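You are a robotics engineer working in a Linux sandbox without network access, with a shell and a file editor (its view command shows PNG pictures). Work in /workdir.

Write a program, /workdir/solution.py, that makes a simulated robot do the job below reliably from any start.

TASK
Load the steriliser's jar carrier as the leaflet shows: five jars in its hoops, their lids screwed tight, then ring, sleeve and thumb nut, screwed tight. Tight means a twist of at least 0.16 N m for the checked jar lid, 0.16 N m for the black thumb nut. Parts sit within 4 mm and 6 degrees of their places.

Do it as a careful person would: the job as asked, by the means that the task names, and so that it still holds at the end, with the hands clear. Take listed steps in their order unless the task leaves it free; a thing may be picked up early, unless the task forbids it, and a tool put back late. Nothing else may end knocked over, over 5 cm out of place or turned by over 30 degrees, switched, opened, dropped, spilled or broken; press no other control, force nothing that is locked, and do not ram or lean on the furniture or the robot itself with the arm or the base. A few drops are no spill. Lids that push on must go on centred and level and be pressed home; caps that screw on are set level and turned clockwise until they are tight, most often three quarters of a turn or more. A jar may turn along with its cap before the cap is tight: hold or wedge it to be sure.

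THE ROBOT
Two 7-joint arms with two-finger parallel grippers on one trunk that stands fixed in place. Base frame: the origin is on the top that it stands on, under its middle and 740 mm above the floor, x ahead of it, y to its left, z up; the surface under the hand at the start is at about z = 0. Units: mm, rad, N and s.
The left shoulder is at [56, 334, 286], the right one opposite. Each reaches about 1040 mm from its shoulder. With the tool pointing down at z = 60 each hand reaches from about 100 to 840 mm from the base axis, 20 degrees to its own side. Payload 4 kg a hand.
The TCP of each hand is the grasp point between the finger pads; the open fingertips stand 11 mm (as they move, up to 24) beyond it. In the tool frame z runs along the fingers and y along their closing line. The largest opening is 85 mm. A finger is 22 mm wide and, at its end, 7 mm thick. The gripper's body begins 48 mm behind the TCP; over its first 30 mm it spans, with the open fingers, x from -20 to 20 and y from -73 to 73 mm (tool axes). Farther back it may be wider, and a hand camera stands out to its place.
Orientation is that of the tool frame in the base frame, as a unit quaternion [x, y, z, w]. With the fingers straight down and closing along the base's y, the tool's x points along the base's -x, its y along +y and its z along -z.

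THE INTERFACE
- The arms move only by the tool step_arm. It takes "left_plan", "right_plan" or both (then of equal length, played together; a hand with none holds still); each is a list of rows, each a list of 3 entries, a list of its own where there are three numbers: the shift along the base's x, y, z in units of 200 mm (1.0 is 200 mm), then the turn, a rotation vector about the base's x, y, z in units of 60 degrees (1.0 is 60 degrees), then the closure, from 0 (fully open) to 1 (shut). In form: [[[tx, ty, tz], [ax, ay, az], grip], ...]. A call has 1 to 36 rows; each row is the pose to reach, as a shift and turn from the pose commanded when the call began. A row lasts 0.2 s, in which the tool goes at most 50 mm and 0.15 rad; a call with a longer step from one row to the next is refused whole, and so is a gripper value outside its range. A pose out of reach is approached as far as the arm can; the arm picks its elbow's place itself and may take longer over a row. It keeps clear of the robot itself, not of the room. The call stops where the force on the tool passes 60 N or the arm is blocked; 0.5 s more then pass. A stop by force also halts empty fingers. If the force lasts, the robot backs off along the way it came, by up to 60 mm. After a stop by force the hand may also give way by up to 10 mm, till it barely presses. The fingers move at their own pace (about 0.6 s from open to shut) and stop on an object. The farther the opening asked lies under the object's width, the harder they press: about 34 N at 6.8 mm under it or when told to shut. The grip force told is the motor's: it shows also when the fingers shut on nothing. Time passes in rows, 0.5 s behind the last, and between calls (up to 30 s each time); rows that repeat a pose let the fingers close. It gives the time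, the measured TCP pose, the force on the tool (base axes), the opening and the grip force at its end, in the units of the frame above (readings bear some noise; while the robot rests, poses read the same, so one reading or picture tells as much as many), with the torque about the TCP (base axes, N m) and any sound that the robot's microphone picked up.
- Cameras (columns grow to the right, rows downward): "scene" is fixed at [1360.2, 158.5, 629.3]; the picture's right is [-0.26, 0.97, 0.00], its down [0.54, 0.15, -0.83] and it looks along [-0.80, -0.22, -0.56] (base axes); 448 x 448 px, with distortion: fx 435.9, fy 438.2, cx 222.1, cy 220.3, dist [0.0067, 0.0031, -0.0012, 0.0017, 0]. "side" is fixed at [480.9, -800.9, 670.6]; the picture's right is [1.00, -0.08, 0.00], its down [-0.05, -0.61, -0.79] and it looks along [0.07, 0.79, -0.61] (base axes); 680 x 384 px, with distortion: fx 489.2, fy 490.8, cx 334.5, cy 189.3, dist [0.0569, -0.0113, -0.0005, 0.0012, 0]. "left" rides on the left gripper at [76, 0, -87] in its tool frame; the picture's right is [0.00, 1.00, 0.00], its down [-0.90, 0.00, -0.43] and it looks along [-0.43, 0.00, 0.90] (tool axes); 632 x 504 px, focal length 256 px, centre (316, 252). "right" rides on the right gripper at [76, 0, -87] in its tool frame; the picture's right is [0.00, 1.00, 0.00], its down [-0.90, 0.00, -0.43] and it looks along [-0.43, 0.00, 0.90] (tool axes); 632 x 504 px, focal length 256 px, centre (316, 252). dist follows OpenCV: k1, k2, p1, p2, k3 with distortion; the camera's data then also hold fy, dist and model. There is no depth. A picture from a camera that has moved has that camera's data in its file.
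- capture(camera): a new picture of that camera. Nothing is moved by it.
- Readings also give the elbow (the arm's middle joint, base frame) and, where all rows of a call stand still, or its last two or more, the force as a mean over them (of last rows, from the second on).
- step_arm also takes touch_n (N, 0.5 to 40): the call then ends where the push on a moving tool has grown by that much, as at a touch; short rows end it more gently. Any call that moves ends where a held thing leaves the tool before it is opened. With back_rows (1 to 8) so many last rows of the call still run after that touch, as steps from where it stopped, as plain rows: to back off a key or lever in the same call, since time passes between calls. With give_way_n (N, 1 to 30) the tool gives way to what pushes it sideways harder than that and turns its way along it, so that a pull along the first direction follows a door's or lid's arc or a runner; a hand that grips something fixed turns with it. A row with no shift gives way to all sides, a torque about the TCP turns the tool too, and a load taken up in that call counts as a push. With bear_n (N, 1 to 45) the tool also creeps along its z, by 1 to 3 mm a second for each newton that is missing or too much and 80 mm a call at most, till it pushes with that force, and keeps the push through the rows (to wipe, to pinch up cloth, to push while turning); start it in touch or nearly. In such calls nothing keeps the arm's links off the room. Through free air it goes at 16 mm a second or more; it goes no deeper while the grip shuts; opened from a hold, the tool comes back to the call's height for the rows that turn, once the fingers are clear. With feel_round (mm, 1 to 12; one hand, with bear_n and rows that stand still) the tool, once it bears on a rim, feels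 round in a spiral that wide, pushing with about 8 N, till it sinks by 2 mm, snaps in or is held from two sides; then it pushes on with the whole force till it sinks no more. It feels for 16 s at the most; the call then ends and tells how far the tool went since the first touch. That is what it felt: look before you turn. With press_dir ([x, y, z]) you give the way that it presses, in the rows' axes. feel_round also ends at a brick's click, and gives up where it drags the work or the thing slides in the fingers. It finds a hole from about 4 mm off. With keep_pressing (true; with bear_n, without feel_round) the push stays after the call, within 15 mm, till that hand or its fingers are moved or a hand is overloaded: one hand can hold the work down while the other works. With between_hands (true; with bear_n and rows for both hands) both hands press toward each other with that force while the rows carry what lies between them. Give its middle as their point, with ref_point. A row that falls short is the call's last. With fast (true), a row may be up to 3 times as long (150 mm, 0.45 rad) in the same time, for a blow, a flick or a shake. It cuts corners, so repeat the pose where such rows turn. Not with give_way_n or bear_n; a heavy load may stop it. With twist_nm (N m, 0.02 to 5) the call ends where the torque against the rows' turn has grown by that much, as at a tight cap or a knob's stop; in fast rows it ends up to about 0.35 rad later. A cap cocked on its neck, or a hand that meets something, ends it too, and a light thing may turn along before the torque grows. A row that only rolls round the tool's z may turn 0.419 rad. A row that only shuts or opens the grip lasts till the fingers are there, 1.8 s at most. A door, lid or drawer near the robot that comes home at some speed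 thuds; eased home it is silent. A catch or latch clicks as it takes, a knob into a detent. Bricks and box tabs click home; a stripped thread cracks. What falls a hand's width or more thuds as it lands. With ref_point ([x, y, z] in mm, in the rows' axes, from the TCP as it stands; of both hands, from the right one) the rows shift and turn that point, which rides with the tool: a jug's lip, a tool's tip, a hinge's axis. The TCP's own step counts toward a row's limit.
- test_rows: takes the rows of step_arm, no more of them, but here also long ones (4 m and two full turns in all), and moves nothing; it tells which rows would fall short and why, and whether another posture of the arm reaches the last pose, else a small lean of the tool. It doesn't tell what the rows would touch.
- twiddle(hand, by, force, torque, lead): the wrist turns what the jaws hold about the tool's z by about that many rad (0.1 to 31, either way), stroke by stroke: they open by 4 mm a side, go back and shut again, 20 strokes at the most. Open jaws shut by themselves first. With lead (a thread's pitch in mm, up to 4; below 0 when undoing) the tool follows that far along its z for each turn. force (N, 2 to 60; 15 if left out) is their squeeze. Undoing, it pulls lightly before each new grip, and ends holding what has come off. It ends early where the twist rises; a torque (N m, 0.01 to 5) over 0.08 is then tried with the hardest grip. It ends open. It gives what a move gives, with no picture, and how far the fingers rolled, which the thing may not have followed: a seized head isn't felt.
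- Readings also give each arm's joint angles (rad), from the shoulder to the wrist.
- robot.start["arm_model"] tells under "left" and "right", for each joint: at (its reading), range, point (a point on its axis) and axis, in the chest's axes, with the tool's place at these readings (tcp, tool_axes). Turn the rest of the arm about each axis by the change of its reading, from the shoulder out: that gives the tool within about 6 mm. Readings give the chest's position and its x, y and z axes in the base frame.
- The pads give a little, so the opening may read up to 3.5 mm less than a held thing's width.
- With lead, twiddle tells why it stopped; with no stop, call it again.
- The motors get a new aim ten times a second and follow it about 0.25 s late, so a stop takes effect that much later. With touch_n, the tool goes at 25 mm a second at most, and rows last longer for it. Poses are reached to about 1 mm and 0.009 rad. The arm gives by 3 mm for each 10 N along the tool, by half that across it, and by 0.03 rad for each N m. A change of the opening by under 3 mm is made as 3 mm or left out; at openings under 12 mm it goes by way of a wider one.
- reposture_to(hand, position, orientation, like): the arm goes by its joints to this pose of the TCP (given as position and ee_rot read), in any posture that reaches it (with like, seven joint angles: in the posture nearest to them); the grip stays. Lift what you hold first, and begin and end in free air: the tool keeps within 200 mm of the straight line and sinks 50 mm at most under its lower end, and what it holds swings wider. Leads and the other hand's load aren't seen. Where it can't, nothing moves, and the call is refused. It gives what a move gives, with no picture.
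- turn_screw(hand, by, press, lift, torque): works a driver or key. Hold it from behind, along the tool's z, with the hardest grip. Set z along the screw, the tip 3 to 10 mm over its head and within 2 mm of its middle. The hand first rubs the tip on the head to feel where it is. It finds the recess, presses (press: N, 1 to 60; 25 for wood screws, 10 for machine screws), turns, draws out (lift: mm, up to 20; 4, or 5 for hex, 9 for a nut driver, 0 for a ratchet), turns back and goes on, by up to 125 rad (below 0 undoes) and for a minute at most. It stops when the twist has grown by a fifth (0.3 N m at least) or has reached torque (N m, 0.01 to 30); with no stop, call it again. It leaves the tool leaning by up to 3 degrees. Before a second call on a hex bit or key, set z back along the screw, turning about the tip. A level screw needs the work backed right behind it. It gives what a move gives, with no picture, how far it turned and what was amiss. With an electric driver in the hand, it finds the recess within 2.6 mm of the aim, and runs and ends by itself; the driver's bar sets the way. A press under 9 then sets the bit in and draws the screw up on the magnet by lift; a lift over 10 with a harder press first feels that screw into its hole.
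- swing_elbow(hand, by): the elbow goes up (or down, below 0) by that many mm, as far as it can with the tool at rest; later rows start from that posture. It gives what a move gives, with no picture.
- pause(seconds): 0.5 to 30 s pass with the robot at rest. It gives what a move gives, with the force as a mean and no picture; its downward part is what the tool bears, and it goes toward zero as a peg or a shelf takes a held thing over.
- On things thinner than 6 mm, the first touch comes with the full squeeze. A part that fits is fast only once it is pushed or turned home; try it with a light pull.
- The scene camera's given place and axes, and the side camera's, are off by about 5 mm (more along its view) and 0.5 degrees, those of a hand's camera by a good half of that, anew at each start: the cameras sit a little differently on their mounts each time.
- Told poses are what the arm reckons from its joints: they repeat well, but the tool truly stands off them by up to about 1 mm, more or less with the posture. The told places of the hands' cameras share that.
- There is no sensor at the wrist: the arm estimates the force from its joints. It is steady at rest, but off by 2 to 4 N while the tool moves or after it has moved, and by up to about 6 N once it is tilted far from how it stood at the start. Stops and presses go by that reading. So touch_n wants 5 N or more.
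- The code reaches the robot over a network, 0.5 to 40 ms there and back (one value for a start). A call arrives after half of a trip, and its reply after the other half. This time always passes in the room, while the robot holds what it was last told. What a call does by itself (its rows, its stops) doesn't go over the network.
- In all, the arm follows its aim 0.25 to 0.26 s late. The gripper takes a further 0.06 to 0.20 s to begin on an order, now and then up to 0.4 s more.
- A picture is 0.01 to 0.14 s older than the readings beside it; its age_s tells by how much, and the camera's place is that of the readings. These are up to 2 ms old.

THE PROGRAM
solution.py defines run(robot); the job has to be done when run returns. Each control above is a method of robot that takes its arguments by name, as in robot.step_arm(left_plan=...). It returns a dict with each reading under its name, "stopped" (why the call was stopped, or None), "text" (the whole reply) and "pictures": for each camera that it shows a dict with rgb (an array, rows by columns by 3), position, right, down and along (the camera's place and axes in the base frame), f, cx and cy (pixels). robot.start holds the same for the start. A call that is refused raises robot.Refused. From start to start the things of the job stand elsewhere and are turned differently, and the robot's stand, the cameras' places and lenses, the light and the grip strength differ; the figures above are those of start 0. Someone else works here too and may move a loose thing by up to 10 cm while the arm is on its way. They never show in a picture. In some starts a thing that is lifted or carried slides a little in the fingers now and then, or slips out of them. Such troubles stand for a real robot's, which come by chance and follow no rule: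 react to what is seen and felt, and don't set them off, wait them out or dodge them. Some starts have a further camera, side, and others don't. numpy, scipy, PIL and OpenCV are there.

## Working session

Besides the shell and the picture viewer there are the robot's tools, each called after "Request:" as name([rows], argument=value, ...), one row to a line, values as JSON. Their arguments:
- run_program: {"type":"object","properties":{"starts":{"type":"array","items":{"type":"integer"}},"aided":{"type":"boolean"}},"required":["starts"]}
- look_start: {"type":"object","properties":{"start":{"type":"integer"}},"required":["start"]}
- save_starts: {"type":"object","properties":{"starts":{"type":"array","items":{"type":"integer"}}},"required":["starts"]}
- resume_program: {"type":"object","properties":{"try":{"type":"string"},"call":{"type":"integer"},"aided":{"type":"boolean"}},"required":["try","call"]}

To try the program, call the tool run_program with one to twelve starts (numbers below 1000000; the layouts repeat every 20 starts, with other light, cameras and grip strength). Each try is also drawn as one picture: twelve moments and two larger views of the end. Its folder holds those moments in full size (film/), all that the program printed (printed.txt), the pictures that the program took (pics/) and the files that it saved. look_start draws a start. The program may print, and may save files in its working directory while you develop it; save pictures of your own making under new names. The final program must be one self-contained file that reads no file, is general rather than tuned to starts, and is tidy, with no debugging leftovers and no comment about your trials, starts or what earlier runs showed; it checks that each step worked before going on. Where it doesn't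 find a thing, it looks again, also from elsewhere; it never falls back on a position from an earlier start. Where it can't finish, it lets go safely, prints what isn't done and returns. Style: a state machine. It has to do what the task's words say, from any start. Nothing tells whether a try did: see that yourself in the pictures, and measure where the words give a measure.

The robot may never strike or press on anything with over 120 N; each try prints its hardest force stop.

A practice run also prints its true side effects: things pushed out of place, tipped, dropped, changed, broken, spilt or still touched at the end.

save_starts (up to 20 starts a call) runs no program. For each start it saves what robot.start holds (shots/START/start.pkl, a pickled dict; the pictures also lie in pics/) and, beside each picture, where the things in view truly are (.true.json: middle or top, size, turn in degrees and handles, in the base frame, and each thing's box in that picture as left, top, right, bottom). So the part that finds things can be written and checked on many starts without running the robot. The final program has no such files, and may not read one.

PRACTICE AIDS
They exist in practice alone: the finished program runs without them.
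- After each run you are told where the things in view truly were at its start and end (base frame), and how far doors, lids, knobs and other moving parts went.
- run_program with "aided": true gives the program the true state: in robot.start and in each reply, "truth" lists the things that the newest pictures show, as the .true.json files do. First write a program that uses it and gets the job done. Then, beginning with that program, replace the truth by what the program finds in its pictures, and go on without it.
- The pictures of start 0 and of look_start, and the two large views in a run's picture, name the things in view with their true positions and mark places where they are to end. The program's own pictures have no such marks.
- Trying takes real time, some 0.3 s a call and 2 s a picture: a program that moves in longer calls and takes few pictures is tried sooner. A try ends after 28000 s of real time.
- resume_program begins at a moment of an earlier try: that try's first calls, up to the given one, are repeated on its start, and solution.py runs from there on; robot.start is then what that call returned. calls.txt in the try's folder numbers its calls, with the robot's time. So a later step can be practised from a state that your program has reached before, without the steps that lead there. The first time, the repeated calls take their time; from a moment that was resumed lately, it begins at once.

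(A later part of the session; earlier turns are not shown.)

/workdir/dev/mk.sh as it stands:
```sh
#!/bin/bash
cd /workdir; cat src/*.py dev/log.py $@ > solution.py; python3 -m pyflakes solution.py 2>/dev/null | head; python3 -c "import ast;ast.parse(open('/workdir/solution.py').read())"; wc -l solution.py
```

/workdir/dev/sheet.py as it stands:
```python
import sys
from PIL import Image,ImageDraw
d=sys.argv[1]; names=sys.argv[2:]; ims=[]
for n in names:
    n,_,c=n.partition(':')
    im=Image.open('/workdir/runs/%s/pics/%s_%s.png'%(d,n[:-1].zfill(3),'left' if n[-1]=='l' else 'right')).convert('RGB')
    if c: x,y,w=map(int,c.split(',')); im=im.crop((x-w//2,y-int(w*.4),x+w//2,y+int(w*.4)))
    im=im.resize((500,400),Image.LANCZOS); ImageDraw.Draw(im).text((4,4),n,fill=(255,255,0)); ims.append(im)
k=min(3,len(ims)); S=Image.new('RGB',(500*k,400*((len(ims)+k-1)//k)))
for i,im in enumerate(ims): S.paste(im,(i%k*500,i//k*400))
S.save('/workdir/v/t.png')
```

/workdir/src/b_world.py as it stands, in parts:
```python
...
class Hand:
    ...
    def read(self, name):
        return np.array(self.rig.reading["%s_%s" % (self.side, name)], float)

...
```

```bash
cd /workdir; python3 - <<'E'
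import re
for s in (120,121):
    L=open('runs/033_start%d/log.txt'%s).read().split('\n')
    for i,l in enumerate(L):
        if 'feel_round' in l:
            j=max(k for k in range(i) if 'STATE fetch' in L[k]); a=max(k for k in range(j) if 'STATE inspect' in L[k])
            slot=re.search(r'slot (\d)',L[j]).group(1)
            print('==',s,L[j][6:150])
            for m in L[a:j]:
                if 'measure_fitted jar'+slot in m: print('  ',m[6:120])
            for m in L[j:i+12]:
                if 'search_parts' in m or 'measure_held' in m or ' step ' in m and ('touch_n' in m or 'bear_n' in m) or 'STATE' in m or 'measure_fitted' in m and slot+' z' in m: print('  ',m[6:150])
E
```

```text
== 120 STATE fetch right lid at (555.6, -158.7, 17.2), tilted 0 deg -> lid at (406.6, -40.8, 85.5), tilted 0 deg slot 3 lean 0
     measure_fitted jar3 z21.3 v0.78 d[-0.0 0.5 0.6] err[0.6 0.2 1.3] tilt0
   STATE fetch right lid at (555.6, -158.7, 17.2), tilted 0 deg -> lid at (406.6, -40.8, 85.5), tilted 0 deg slot 3 lean 0
     search_parts lid at (554.2, -158.1, 17.2), tilted 0 deg v0.54 err[-0.8 0.9 -0.2] tilt0
     search_parts lid at (554.3, -157.9, 17.2), tilted 0 deg v0.54 err[-0.7 1.1 -0.2] tilt0
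      #190 step r t371 [553.8 -158.1 34.6] yaw 120 tilt 0.3 Fz 0.1 Tz 0.13 w 65.2 0.0 touch_n=10    
   STATE carry 
   STATE insert 
     measure_held lid at (406.7, -40.3, 104.1), tilted 0 deg v0.55 d[0.0 0.0 0.0] err[-1.3 -0.3 -0.4] tilt1
     measure_fitted jar3 z19.1 v0.41 d[-2.6 -0.2 -2.2] err[-1.9 -0.0 -0.9] tilt0
      #196 step r t379 [406.9 -40.9 106.9] yaw 60 tilt 0.1 Fz -0.7 Tz 0.11 w 51.9 15.9 touch_n=6     stopped in row 5 (right hand): the force on th
      #197 step r t381 [407.2 -40.1 105.4] yaw 60 tilt 0.3 Fz 8.1 Tz 0.17 w 51.9 15.9 bear_n=8    
      #199 step r t383 [407.2 -39.9 105.2] yaw 60 tilt 0.1 Fz -0.6 Tz 0.12 w 51.9 16.4 touch_n=6     stopped in row 2 (right hand): the force on th
      #200 step r t391 [404.0 -41.0 99.9] yaw 60 tilt 0.6 Fz 0.1 Tz 0.12 w 51.6 16.1 bear_n=8 feel_round=4     the right tool went since the first 
     measure_held lid at (404.4, -40.7, 84.1), tilted 1 deg v0.62 d[-0.4 -0.1 -1.6] err[-1.6 0.3 -1.4] tilt0
   STATE inspect 
== 120 STATE fetch right lid at (632.3, -110.7, 17.2), tilted 0 deg -> lid at (475.6, -74.4, 85.5), tilted 0 deg slot 4 lean 0
     measure_fitted jar4 z20.4 v0.54 d[-0.5 -0.0 0.2] err[0.6 0.6 0.4] tilt0
   STATE fetch right lid at (632.3, -110.7, 17.2), tilted 0 deg -> lid at (475.6, -74.4, 85.5), tilted 0 deg slot 4 lean 0
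     search_parts lid at (632.2, -109.7, 17.2), tilted 0 deg v0.53 err[0.2 1.3 -0.2] tilt0
     search_parts lid at (632.3, -109.4, 17.2), tilted 0 deg v0.51 err[0.3 1.6 -0.2] tilt0
      #252 step r t453 [632.1 -109.4 34.2] yaw 75 tilt 0.1 Fz 1.3 Tz 0.07 w 66.4 0.1 touch_n=10    
   STATE carry 
   STATE insert 
     measure_held lid at (475.8, -74.1, 103.5), tilted 0 deg v0.68 d[0.0 0.0 0.0] err[-1.2 1.9 -0.0] tilt0
     measure_fitted jar4 z21.3 v0.31 d[0.7 -0.2 0.9] err[1.2 0.4 1.3] tilt0
      #258 step r t459 [476.8 -75.1 106.7] yaw 135 tilt 0.3 Fz -0.4 Tz 0.09 w 51.9 21.1 touch_n=6     stopped in row 5 (right hand): the force on t
      #259 step r t462 [475.7 -74.1 105.3] yaw 135 tilt 0.3 Fz 8.1 Tz 0.1 w 51.9 21.3 bear_n=8    
      #261 step r t463 [475.7 -74.2 104.9] yaw 135 tilt 0.3 Fz -1.1 Tz 0.11 w 51.9 20.8 touch_n=6     stopped in row 3 (right hand): the force on t
      #262 step r t480 [474.5 -76.1 99.6] yaw 136 tilt 1.1 Fz 7.7 Tz 0.14 w 51.6 15.3 bear_n=8 feel_round=4     the right tool went since the first
     measure_held lid at (473.8, -74.6, 84.0), tilted 1 deg v0.44 d[-1.3 -0.3 -1.6] err[-1.2 2.4 -1.5] tilt0
   STATE inspect 
== 121 STATE fetch right lid at (367.1, -83.8, 17.2), tilted 0 deg -> lid at (547.0, -5.3, 85.5), tilted 0 deg slot 4 lean 0
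     measure_fitted jar4 z20.6 v0.65 d[0.4 0.0 -0.3] err[1.0 -0.3 0.6] tilt0
   STATE fetch right lid at (367.1, -83.8, 17.2), tilted 0 deg -> lid at (547.0, -5.3, 85.5), tilted 0 deg slot 4 lean 0
     search_parts lid at (367.1, -82.9, 17.2), tilted 0 deg v0.53 err[1.1 0.1 -0.2] tilt0
     search_parts lid at (367.0, -82.8, 17.2), tilted 0 deg v0.53 err[1.0 0.2 -0.2] tilt0
      #202 step r t344 [366.7 -83.0 34.8] yaw 150 tilt 0.2 Fz 0.4 Tz -0.09 w 66.5 0.0 touch_n=10    
   STATE carry 
   STATE insert 
     measure_held lid at (546.7, -5.4, 103.9), tilted 0 deg v0.80 d[0.0 0.0 0.0] err[0.7 -1.4 -0.6] tilt1
      #208 step r t352 [547.0 -5.5 107.4] yaw 120 tilt 0.3 Fz 0.7 Tz -0.02 w 52.0 37.2 touch_n=6     stopped in row 5 (right hand): the force on th
      #209 step r t354 [547.2 -5.4 107.2] yaw 120 tilt 0.1 Fz 7.9 Tz 0.03 w 52.0 37.1 bear_n=8    
      #211 step r t355 [546.9 -5.2 106.6] yaw 120 tilt 0.1 Fz -0.1 Tz -0.08 w 52.0 36.9 touch_n=6     stopped in row 3 (right hand): the force on t
      #212 step r t373 [546.6 -11.7 103.8] yaw 121 tilt 0.8 Fz 5.5 Tz -0.08 w 51.6 35.8 bear_n=8 feel_round=4    Fxy [2.7 9.7] the right tool went 
     measure_held lid at (546.4, -10.8, 86.5), tilted 5 deg v0.72 d[-0.7 0.0 -0.3] err[0.4 -0.8 -0.5] tilt6
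   STATE inspect 
```

```bash
cd /workdir; cp -rl runs/034_* v/data/; dev/mk.sh; python3 dev/sheet.py 034_start204 379l 381l 387l 415l 417l 494l
```

```text
2446 solution.py
```

View /workdir/v/t.png

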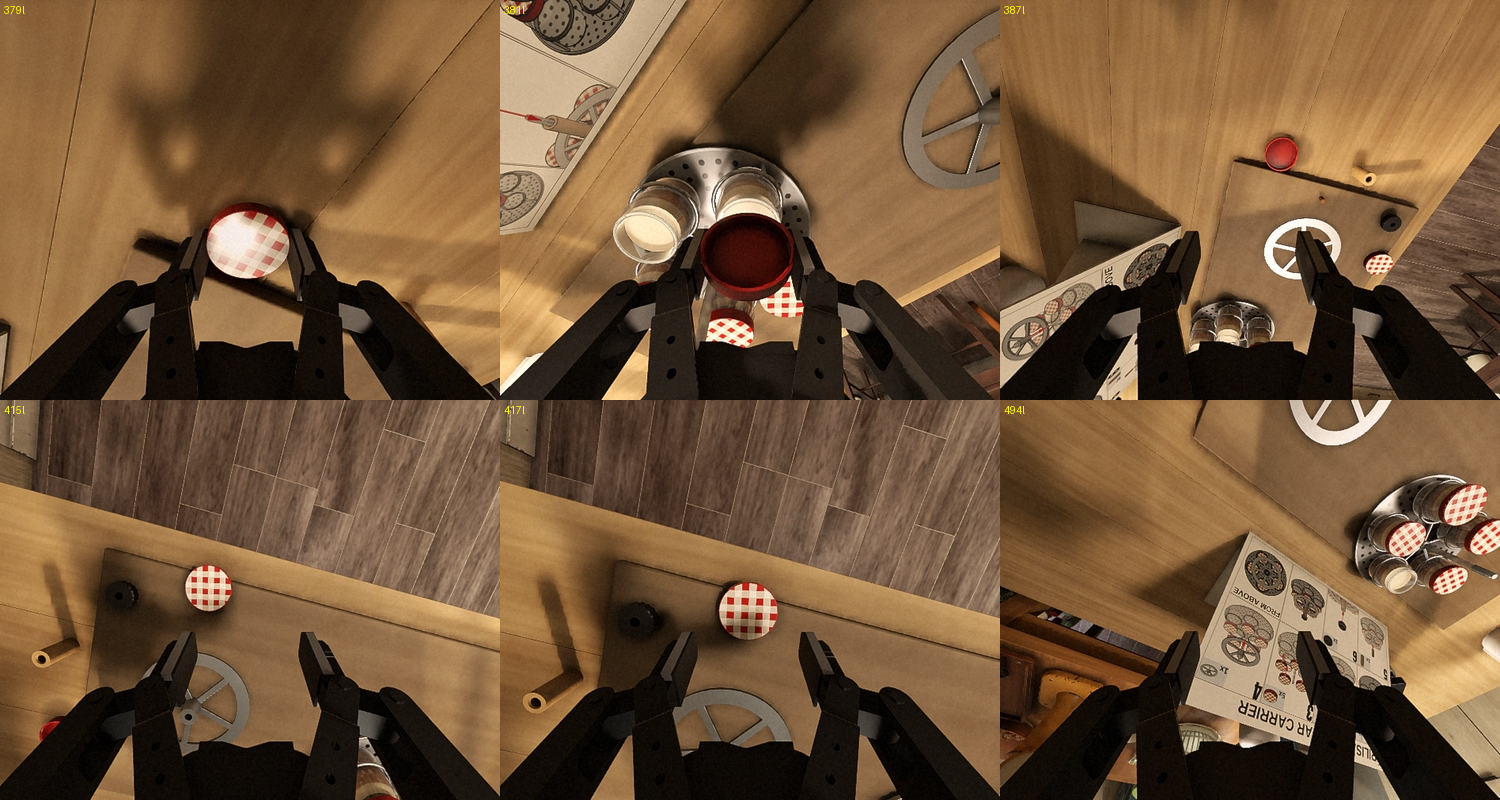

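Request:
run_program(starts=[200,204,201,202,207], aided=true)

```text
start 200: the program ran to its end; ended at 1430 s after 760 calls; force stops 0; side effects: none; picture: runs/035_start200/film.png
truly, at the start (base frame, mm): jar carrier middle [463.0, -10.0, 92.0], turned 45.0 degrees; small rillettes jar middle [308.0, -126.0, 45.0], turned 91.0 degrees; small rillettes jar middle [258.0, -248.0, 45.0], turned -28.0 degrees; small rillettes jar middle [488.0, -219.0, 45.0], turned 45.0 degrees; small rillettes jar middle [329.0, -309.0, 45.0], turned -168.0 degrees; small rillettes jar middle [357.0, -207.0, 45.0], turned 15.0 degrees; clamping ring middle [567.0, 197.0, 23.0], turned 42.0 degrees; wooden sleeve middle [865.0, 90.0, 20.0], turned 64.0 degrees; checked jar lid middle [555.0, -159.0, 17.0], turned 45.0 degrees; checked jar lid middle [631.0, -111.0, 17.0], turned -144.0 degrees; checked jar lid middle [685.0, 77.0, 17.0], turned -48.0 degrees; checked jar lid middle [761.0, -11.0, 15.0], turned -89.0 degrees; checked jar lid middle [787.0, 316.0, 5.0], turned -33.0 degrees; black thumb nut middle [705.0, 252.0, 11.0], turned -80.0 degrees; jar board middle [488.0, -35.0, 13.0], turned 45.0 degrees; leaflet middle [275.0, 186.0, 133.0], turned 42.0 degrees
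truly, at the end (base frame, mm): jar carrier middle [464.0, -10.0, 92.0], turned 45.0 degrees; small rillettes jar middle [418.0, 36.0, 53.0], turned -22.0 degrees; small rillettes jar middle [474.0, -74.0, 53.0], turned -152.0 degrees; small rillettes jar middle [494.0, 49.0, 53.0], turned -99.0 degrees; small rillettes jar middle [530.0, -20.0, 53.0], turned 30.0 degrees; small rillettes jar middle [405.0, -40.0, 53.0], turned -57.0 degrees; clamping ring middle [465.0, -9.0, 99.0], turned 45.0 degrees; wooden sleeve middle [463.0, -9.0, 130.0], turned 120.0 degrees; checked jar lid middle [405.0, -40.0, 83.0], turned 24.0 degrees; checked jar lid middle [474.0, -74.0, 83.0], turned -171.0 degrees; checked jar lid middle [418.0, 36.0, 83.0], turned 87.0 degrees; checked jar lid middle [494.0, 49.0, 83.0], turned 93.0 degrees; checked jar lid middle [530.0, -20.0, 83.0], turned 70.0 degrees; black thumb nut middle [464.0, -10.0, 160.0], turned -97.0 degrees; cheese mill middle [178.0, 723.0, 245.0], turned -135.0 degrees; nutcracker lever middle [324.0, 829.0, 286.0], turned to 0.0 degrees (shut 0.0, open 77.0)
truly, parts that move: nutcracker lever turns from 0 (shut) to 77 (open) degrees: 0 at the start, 0 to 0 on the way, 0 at the end
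insert: the lid has shifted in the fingers
carry: the left hand did not get where it was sent (stopped in row 5 (left hand): the held thing left the tool; the commanded pose is now the measured one)
The carrier is loaded. Twists in N m: lid 0.50, lid 0.47, lid 0.50, lid 0.50, lid 0.50, nut 0.25

start 204: the program ran to its end; ended at 1146 s after 557 calls; force stops 0; side effects: none; picture: runs/035_start204/film.png
truly, at the start (base frame, mm): jar carrier middle [463.0, -10.0, 92.0], turned 45.0 degrees; small rillettes jar middle [331.0, -325.0, 45.0], turned 69.0 degrees; small rillettes jar middle [413.0, -284.0, 45.0], turned -54.0 degrees; small rillettes jar middle [489.0, -201.0, 45.0], turned 34.0 degrees; small rillettes jar middle [274.0, -228.0, 45.0], turned -51.0 degrees; small rillettes jar middle [281.0, -128.0, 45.0], turned 136.0 degrees; clamping ring middle [633.0, 110.0, 23.0], turned 45.0 degrees; wooden sleeve middle [779.0, 207.0, 20.0], turned 64.0 degrees; checked jar lid middle [555.0, -159.0, 17.0], turned 45.0 degrees; checked jar lid middle [615.0, -99.0, 17.0], turned 45.0 degrees; checked jar lid middle [681.0, -65.0, 17.0], turned -122.0 degrees; checked jar lid middle [752.0, 9.0, 17.0], turned -33.0 degrees; checked jar lid middle [680.0, 308.0, 5.0], turned 138.0 degrees; black thumb nut middle [795.0, 96.0, 21.0], turned 130.0 degrees; leaflet middle [242.0, 193.0, 133.0], turned 44.0 degrees; jar board middle [488.0, -35.0, 13.0], turned 45.0 degrees
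truly, at the end (base frame, mm): jar carrier middle [407.0, -30.0, 92.0], turned 43.0 degrees; small rillettes jar middle [473.0, -44.0, 53.0], turned 30.0 degrees; small rillettes jar middle [348.0, -58.0, 53.0], turned -108.0 degrees; small rillettes jar middle [441.0, 27.0, 53.0], turned -11.0 degrees; small rillettes jar middle [416.0, -95.0, 53.0], turned -145.0 degrees; small rillettes jar middle [363.0, 18.0, 53.0], turned 120.0 degrees; clamping ring middle [634.0, 110.0, 23.0], turned 45.0 degrees; wooden sleeve middle [779.0, 207.0, 20.0], turned 64.0 degrees; checked jar lid middle [286.0, -96.0, 17.0], turned -137.0 degrees; checked jar lid middle [348.0, -58.0, 83.0], turned 115.0 degrees; checked jar lid middle [416.0, -95.0, 83.0], turned 24.0 degrees; checked jar lid middle [473.0, -44.0, 83.0], turned 113.0 degrees; checked jar lid middle [673.0, 319.0, 5.0], turned 39.0 degrees; black thumb nut middle [795.0, 97.0, 21.0], turned 130.0 degrees; cheese mill presser middle [194.0, 725.0, 352.0], slid to -0.0 (shut 0.0, open 38.0); cheese mill lid middle [179.0, 740.0, 383.0], turned to -0.0 degrees (shut 0.0, open 100.0)
truly, parts that move: cheese mill presser slides from 0 (shut) to 38 (open) mm: -0 at the start, -0 to -0 on the way, -0 at the end; cheese mill lid turns from 0 (shut) to 100 (open) degrees: -0 at the start, -0 to -0 on the way, -0 at the end
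survey: the carrier is no longer where it was
insert: the lid has shifted in the fingers
fetch: the lid is no longer where it was
insert: the lid is not seen in the fingers
Not done: 2 lid not fitted, 1 ring not fitted, 1 sleeve not fitted, 1 nut not fitted, lid not tight, lid not tight, lid not tight

start 201: the program ran to its end; ended at 1478 s after 758 calls; force stops 0; side effects: none; picture: runs/035_start201/film.png
truly, at the start (base frame, mm): jar carrier middle [534.0, 60.0, 92.0], turned 45.0 degrees; small rillettes jar middle [383.0, -266.0, 45.0], turned 58.0 degrees; small rillettes jar middle [639.0, -74.0, 45.0], turned 135.0 degrees; small rillettes jar middle [583.0, -131.0, 45.0], turned -54.0 degrees; small rillettes jar middle [335.0, -170.0, 45.0], turned 143.0 degrees; small rillettes jar middle [467.0, -120.0, 45.0], turned 45.0 degrees; clamping ring middle [704.0, 181.0, 23.0], turned 45.0 degrees; wooden sleeve middle [923.0, 128.0, 9.0], turned -119.0 degrees; checked jar lid middle [366.0, -83.0, 17.0], turned -168.0 degrees; checked jar lid middle [686.0, -28.0, 17.0], turned 45.0 degrees; checked jar lid middle [762.0, 24.0, 17.0], turned 141.0 degrees; checked jar lid middle [856.0, 80.0, 14.0], turned 140.0 degrees; checked jar lid middle [752.0, 425.0, 5.0], turned -11.0 degrees; black thumb nut middle [857.0, 294.0, 9.0], turned -96.0 degrees; leaflet middle [308.0, 216.0, 133.0], turned 50.0 degrees; jar board middle [559.0, 36.0, 13.0], turned 45.0 degrees
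truly, at the end (base frame, mm): jar carrier middle [534.0, 61.0, 92.0], turned 45.0 degrees; small rillettes jar middle [600.0, 51.0, 53.0], turned 4.0 degrees; small rillettes jar middle [488.0, 107.0, 53.0], turned 11.0 degrees; small rillettes jar middle [564.0, 119.0, 53.0], turned -156.0 degrees; small rillettes jar middle [546.0, -5.0, 53.0], turned -17.0 degrees; small rillettes jar middle [476.0, 30.0, 53.0], turned -99.0 degrees; clamping ring middle [534.0, 62.0, 99.0], turned 45.0 degrees; wooden sleeve middle [534.0, 60.0, 130.0], turned 85.0 degrees; checked jar lid middle [545.0, -5.0, 83.0], turned 100.0 degrees; checked jar lid middle [476.0, 30.0, 83.0], turned -149.0 degrees; checked jar lid middle [488.0, 107.0, 83.0], turned -113.0 degrees; checked jar lid middle [600.0, 51.0, 83.0], turned 84.0 degrees; checked jar lid middle [564.0, 119.0, 83.0], turned 32.0 degrees; black thumb nut middle [534.0, 61.0, 160.0], turned -125.0 degrees; cheese mill middle [249.0, 794.0, 245.0], turned -135.0 degrees; spinner lid middle [-5.0, 627.0, 243.0], turned to -0.0 degrees (shut 0.0, open 95.0)
truly, parts that move: spinner lid turns from 0 (shut) to 95 (open) degrees: -0 at the start, -0 to -0 on the way, -0 at the end
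fetch: the jar is no longer where it was
insert: the lid has shifted in the fingers
insert: the lid has shifted in the fingers
The carrier is loaded. Twists in N m: lid 0.50, lid 0.50, lid 0.50, lid 0.46, lid 0.50, nut 0.25

start 202: the program ran to its end; ended at 1480 s after 800 calls; force stops 0; side effects: none; picture: runs/035_start202/film.png
truly, at the start (base frame, mm): jar carrier middle [497.0, -46.0, 92.0], turned 91.0 degrees; small rillettes jar middle [501.0, -232.0, 45.0], turned -100.0 degrees; small rillettes jar middle [698.0, -251.0, 45.0], turned -104.0 degrees; small rillettes jar middle [687.0, -343.0, 45.0], turned -146.0 degrees; small rillettes jar middle [541.0, -355.0, 45.0], turned -153.0 degrees; small rillettes jar middle [672.0, -166.0, 45.0], turned -97.0 degrees; clamping ring middle [527.0, 161.0, 23.0], turned 91.0 degrees; wooden sleeve middle [451.0, 264.0, 32.0], turned -75.0 degrees; checked jar lid middle [650.0, -72.0, 17.0], turned -16.0 degrees; checked jar lid middle [665.0, 3.0, 17.0], turned 91.0 degrees; checked jar lid middle [664.0, 88.0, 17.0], turned 91.0 degrees; checked jar lid middle [662.0, 173.0, 17.0], turned 91.0 degrees; checked jar lid middle [685.0, 346.0, 5.0], turned 111.0 degrees; black thumb nut middle [614.0, 359.0, 9.0], turned 176.0 degrees; jar board middle [532.0, -45.0, 13.0], turned 91.0 degrees; leaflet middle [211.0, 17.0, 133.0], turned 82.0 degrees
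truly, at the end (base frame, mm): jar carrier middle [497.0, -46.0, 92.0], turned 91.0 degrees; small rillettes jar middle [430.0, -47.0, 53.0], turned -174.0 degrees; small rillettes jar middle [479.0, -109.0, 53.0], turned -116.0 degrees; small rillettes jar middle [552.0, -84.0, 53.0], turned 139.0 degrees; small rillettes jar middle [549.0, -5.0, 53.0], turned 135.0 degrees; small rillettes jar middle [475.0, 18.0, 53.0], turned -157.0 degrees; clamping ring middle [497.0, -45.0, 99.0], turned 94.0 degrees; wooden sleeve middle [497.0, -46.0, 130.0], turned -83.0 degrees; checked jar lid middle [430.0, -47.0, 83.0], turned 44.0 degrees; checked jar lid middle [475.0, 18.0, 83.0], turned 175.0 degrees; checked jar lid middle [549.0, -5.0, 83.0], turned -150.0 degrees; checked jar lid middle [552.0, -84.0, 83.0], turned 131.0 degrees; checked jar lid middle [479.0, -109.0, 83.0], turned -71.0 degrees; black thumb nut middle [497.0, -46.0, 160.0], turned 167.0 degrees
screw_lid: the fingertips do not find the lid
insert: the nut has shifted in the fingers
The carrier is loaded. Twists in N m: lid 0.50, lid 0.50, lid 0.50, lid 0.50, lid 0.50, nut 0.25

start 207: the program ran to its end; ended at 1214 s after 653 calls; force stops 0; side effects: none; picture: runs/035_start207/film.png
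truly, at the start (base frame, mm): jar carrier middle [463.0, -10.0, 92.0], turned 45.0 degrees; small rillettes jar middle [343.0, -364.0, 45.0], turned 73.0 degrees; small rillettes jar middle [267.0, -211.0, 45.0], turned 147.0 degrees; small rillettes jar middle [505.0, -215.0, 45.0], turned -145.0 degrees; small rillettes jar middle [312.0, -135.0, 45.0], turned -13.0 degrees; small rillettes jar middle [412.0, -249.0, 45.0], turned -69.0 degrees; clamping ring middle [633.0, 110.0, 23.0], turned 45.0 degrees; wooden sleeve middle [761.0, 223.0, 20.0], turned -63.0 degrees; checked jar lid middle [555.0, -159.0, 17.0], turned 45.0 degrees; checked jar lid middle [615.0, -99.0, 17.0], turned 45.0 degrees; checked jar lid middle [675.0, -39.0, 17.0], turned 45.0 degrees; checked jar lid middle [528.0, 168.0, 17.0], turned -132.0 degrees; checked jar lid middle [668.0, 248.0, 17.0], turned -156.0 degrees; black thumb nut middle [813.0, 169.0, 9.0], turned 6.0 degrees; leaflet middle [266.0, 196.0, 133.0], turned 44.0 degrees; jar board middle [488.0, -35.0, 13.0], turned 45.0 degrees
truly, at the end (base frame, mm): jar carrier middle [463.0, -10.0, 92.0], turned 45.0 degrees; small rillettes jar middle [530.0, -21.0, 53.0], turned -64.0 degrees; small rillettes jar middle [473.0, -76.0, 53.0], turned 1.0 degrees; small rillettes jar middle [492.0, 49.0, 53.0], turned 67.0 degrees; small rillettes jar middle [416.0, 37.0, 53.0], turned -114.0 degrees; small rillettes jar middle [404.0, -39.0, 53.0], turned -108.0 degrees; clamping ring middle [464.0, -9.0, 99.0], turned 46.0 degrees; wooden sleeve middle [464.0, -10.0, 130.0], turned -40.0 degrees; checked jar lid middle [404.0, -39.0, 83.0], turned 31.0 degrees; checked jar lid middle [473.0, -76.0, 83.0], turned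 13.0 degrees; checked jar lid middle [416.0, 37.0, 83.0], turned 160.0 degrees; checked jar lid middle [492.0, 49.0, 83.0], turned -102.0 degrees; checked jar lid middle [530.0, -21.0, 83.0], turned 163.0 degrees; black thumb nut middle [463.0, -10.0, 160.0], turned 23.0 degrees; cheese dish middle [116.0, 661.0, 140.0], turned -135.0 degrees
The carrier is loaded. Twists in N m: lid 0.50, lid 0.50, lid 0.50, lid 0.50, lid 0.50, nut 0.25
```

```bash
cd /workdir; cp -rl runs/035_* v/data/; cat > dev/lidev.py <<'E'
import re,sys
for s in sys.argv[1:]:
    L=open('runs/%s/log.txt'%s).read().split('\n')
    for i,l in enumerate(L):
        if 'TROUBLE' in l and ('lid' in l or 'nut' in l):
            j=max(k for k in range(i) if 'STATE fetch' in L[k])
            print('==',s,L[j][12:130])
            e=next((k for k in range(i,len(L)) if 'STATE survey' in L[k]),i)
            for m in L[j+1:e]:
                if 'search_parts' in m or 'measure_held' in m or ' step ' in m and ('touch_n' in m or 'bear_n' in m) or 'TROUBLE' in m or 'STATE' in m and 'carry' not in m and 'insert' not in m or 'is_down' in m: print('  ',re.sub(r' +',' ',m[6:]).replace('stopped in row','S')[:135])
E
python3 dev/lidev.py 035_start200 035_start204 035_start201 035_start202
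```

```text
== 035_start200 fetch left lid at (640.4, 60.6, 17.2), tilted 0 deg -> lid at (493.6, 49.7, 85.5), tilted 0 deg slot 1 lean 0
    search_parts lid at (640.5, 60.5, 17.2), tilted 0 deg v0.00 err[0.5 -0.5 -0.2] tilt0
    search_parts lid at (640.2, 60.5, 17.2), tilted 0 deg v0.00 err[0.2 -0.5 -0.2] tilt0
    #332 step l t530 [640.2 60.3 33.9] yaw -165 tilt 0.1 Fz 0.7 Tz 0.06 w 66.2 0.0 touch_n=10 
    measure_held lid at (493.8, 49.5, 100.4), tilted 0 deg v0.63 d[-0.3 0.0 4.5] err[-0.2 -0.5 -1.1] tilt0
   TROUBLE insert the lid has shifted in the fingers 
   STATE recover 
   STATE set_down 
    #338 step l t539 [640.3 60.2 38.1] yaw -105 tilt 0.3 Fz 1.2 Tz -0.03 w 51.8 23.1 touch_n=6 S 7 (left hand): the force on the tool chan
== 035_start204 fetch right lid at (555.1, -158.2, 17.2), tilted 0 deg -> lid at (348.3, -57.8, 85.5), tilted 0 deg slot 3 lean 0
    search_parts lid at (555.1, -158.5, 17.2), tilted 0 deg v0.00 err[0.1 0.5 -0.2] tilt0
    search_parts lid at (555.2, -158.3, 17.2), tilted 0 deg v0.00 err[0.2 0.7 -0.2] tilt0
    #183 step r t373 [554.8 -157.8 34.3] yaw 90 tilt 0.2 Fz 1.0 Tz 0.18 w 65.1 0.1 touch_n=10 
    measure_held lid at (348.0, -56.7, 97.9), tilted 0 deg v0.69 d[-1.0 0.4 6.9] err[-1.0 1.3 -1.6] tilt4
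   TROUBLE insert the lid has shifted in the fingers 
   STATE recover 
== 035_start204 fetch right lid at (285.8, -95.7, 17.2), tilted 0 deg -> lid at (415.2, -95.5, 85.5), tilted 0 deg slot 4 lean 0
    search_parts no lid
   TROUBLE fetch the lid is no longer where it was 
   STATE recover 
== 035_start204 fetch left lid at (679.4, 307.5, 5.2), tilted 0 deg -> lid at (364.1, 18.1, 85.5), tilted 0 deg slot 2 lean 0
    search_parts lid at (679.9, 308.0, 5.2), tilted 0 deg v0.00 err[-0.1 -0.0 -0.2] tilt0
    search_parts lid at (680.0, 307.9, 5.2), tilted 0 deg v0.00 err[-0.0 -0.1 -0.2] tilt0
    #415 step l t818 [680.2 308.4 23.2] yaw -150 tilt 0.0 Fz 1.4 Tz -0.07 w 66.2 0.0 touch_n=10 
    measure_held lid at (364.1, 17.8, 104.5), tilted 0 deg v0.06 d[0.0 0.0 0.0] err[-5.9 3.8 -13.5] tilt118
   TROUBLE insert the lid is not seen in the fingers 
   STATE recover 
   STATE set_down 
    #421 step l t832 [680.5 309.1 29.6] yaw 150 tilt 0.2 Fz 1.2 Tz 0.14 w 51.4 23.1 touch_n=6 S 8 (left hand): the force on the tool chang
== 035_start201 fetch right lid at (541.3, -125.0, 17.2), tilted 0 deg -> lid at (487.6, 105.7, 85.5), tilted 0 deg slot 2 lean 0
    search_parts lid at (540.2, -124.8, 17.2), tilted 0 deg v0.00 err[0.2 -0.8 -0.2] tilt0
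    search_parts lid at (540.1, -124.8, 17.2), tilted 0 deg v0.00 err[0.1 -0.8 -0.2] tilt0
    #335 step r t590 [539.9 -124.5 34.3] yaw 120 tilt 0.0 Fz -3.7 Tz -0.05 w 66.6 0.1 touch_n=10 
    measure_held lid at (487.1, 105.6, 106.8), tilted 0 deg v0.58 d[-0.6 -0.0 -3.0] err[0.1 -0.4 -0.7] tilt0
   TROUBLE insert the lid has shifted in the fingers 
   STATE recover 
   STATE set_down 
    #340 step r t598 [487.2 105.4 98.9] yaw 165 tilt 0.1 Fz 0.1 Tz -0.04 w 51.8 26.8 touch_n=6 S 6 (right hand): the force on the tool cha
== 035_start201 fetch left lid at (681.5, 329.4, 17.2), tilted 0 deg -> lid at (598.9, 49.2, 85.5), tilted 0 deg slot 0 lean 0
    search_parts lid at (681.5, 329.8, 17.2), tilted 0 deg v0.00 err[0.5 0.8 -0.2] tilt0
    search_parts lid at (681.5, 329.8, 17.2), tilted 0 deg v0.00 err[0.5 0.8 -0.2] tilt0
    #417 step l t737 [681.5 329.3 34.2] yaw 60 tilt 0.1 Fz -0.4 Tz 0.02 w 65.6 0.0 touch_n=10 
    measure_held lid at (599.7, 49.5, 100.1), tilted 1 deg v0.62 d[-0.6 0.0 4.4] err[1.7 0.5 -1.4] tilt0
   TROUBLE insert the lid has shifted in the fingers 
   STATE recover 
   STATE set_down 
    #423 step l t748 [680.5 329.5 37.5] yaw 30 tilt 0.9 Fz 1.4 Tz 0.14 w 51.8 29.3 touch_n=6 S 7 (left hand): the force on the tool change
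== 035_start202 fetch left lid at (662.7, 87.8, 17.2), tilted 0 deg -> lid at (548.7, -6.5, 85.5), tilted 0 deg slot 1 lean 0
    search_parts lid at (663.4, 87.2, 17.2), tilted 0 deg v0.00 err[-0.6 -0.8 -0.2] tilt0
    search_parts lid at (663.6, 87.1, 17.2), tilted 0 deg v0.00 err[-0.4 -0.9 -0.2] tilt0
    #251 step l t392 [663.8 87.1 34.7] yaw 75 tilt 0.1 Fz -1.4 Tz 0.07 w 66.1 0.1 touch_n=10 
    measure_held lid at (548.6, -6.0, 103.9), tilted 0 deg v0.77 d[0.0 0.0 0.0] err[-0.4 -1.0 0.4] tilt0
    #257 step l t400 [549.1 -6.3 103.2] yaw 45 tilt 0.1 Fz 1.4 Tz 0.05 w 52.0 30.8 touch_n=6 S 6 (left hand): the force on the tool change
   STATE screw_lid 
    #281 step l t433 [549.2 -7.2 111.2] yaw -24 tilt 0.1 Fz 6.2 Tz 0.02 w 32.0 0.7 touch_n=6 
   TROUBLE screw_lid the fingertips do not find the lid 
   STATE recover 
== 035_start202 fetch left nut at (614.1, 358.2, 8.5), tilted 0 deg -> nut at (496.1, -46.9, 167.5), tilted 0 deg slot 0 lean 0
    search_parts nut at (614.2, 358.2, 8.5), tilted 0 deg v0.00 err[0.2 -0.8 0.0] tilt0
    search_parts nut at (614.7, 357.8, 8.5), tilted 0 deg v0.00 err[0.7 -1.2 0.0] tilt0
    #736 step l t1167 [614.2 357.8 27.6] yaw -45 tilt 0.2 Fz 0.0 Tz -0.08 w 49.7 0.0 touch_n=10 
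    measure_held nut at (497.8, -49.6, 190.4), tilted 0 deg v0.20 d[-3.3 -0.4 1.1] err[0.8 -3.6 -2.1] tilt0
   TROUBLE insert the nut has shifted in the fingers 
   STATE recover 
   STATE set_down 
    #742 step l t1182 [612.6 361.0 27.3] yaw -60 tilt 0.2 Fz 1.1 Tz -0.02 w 30.8 30.0 touch_n=6 S 7 (left hand): the force on the tool cha
```

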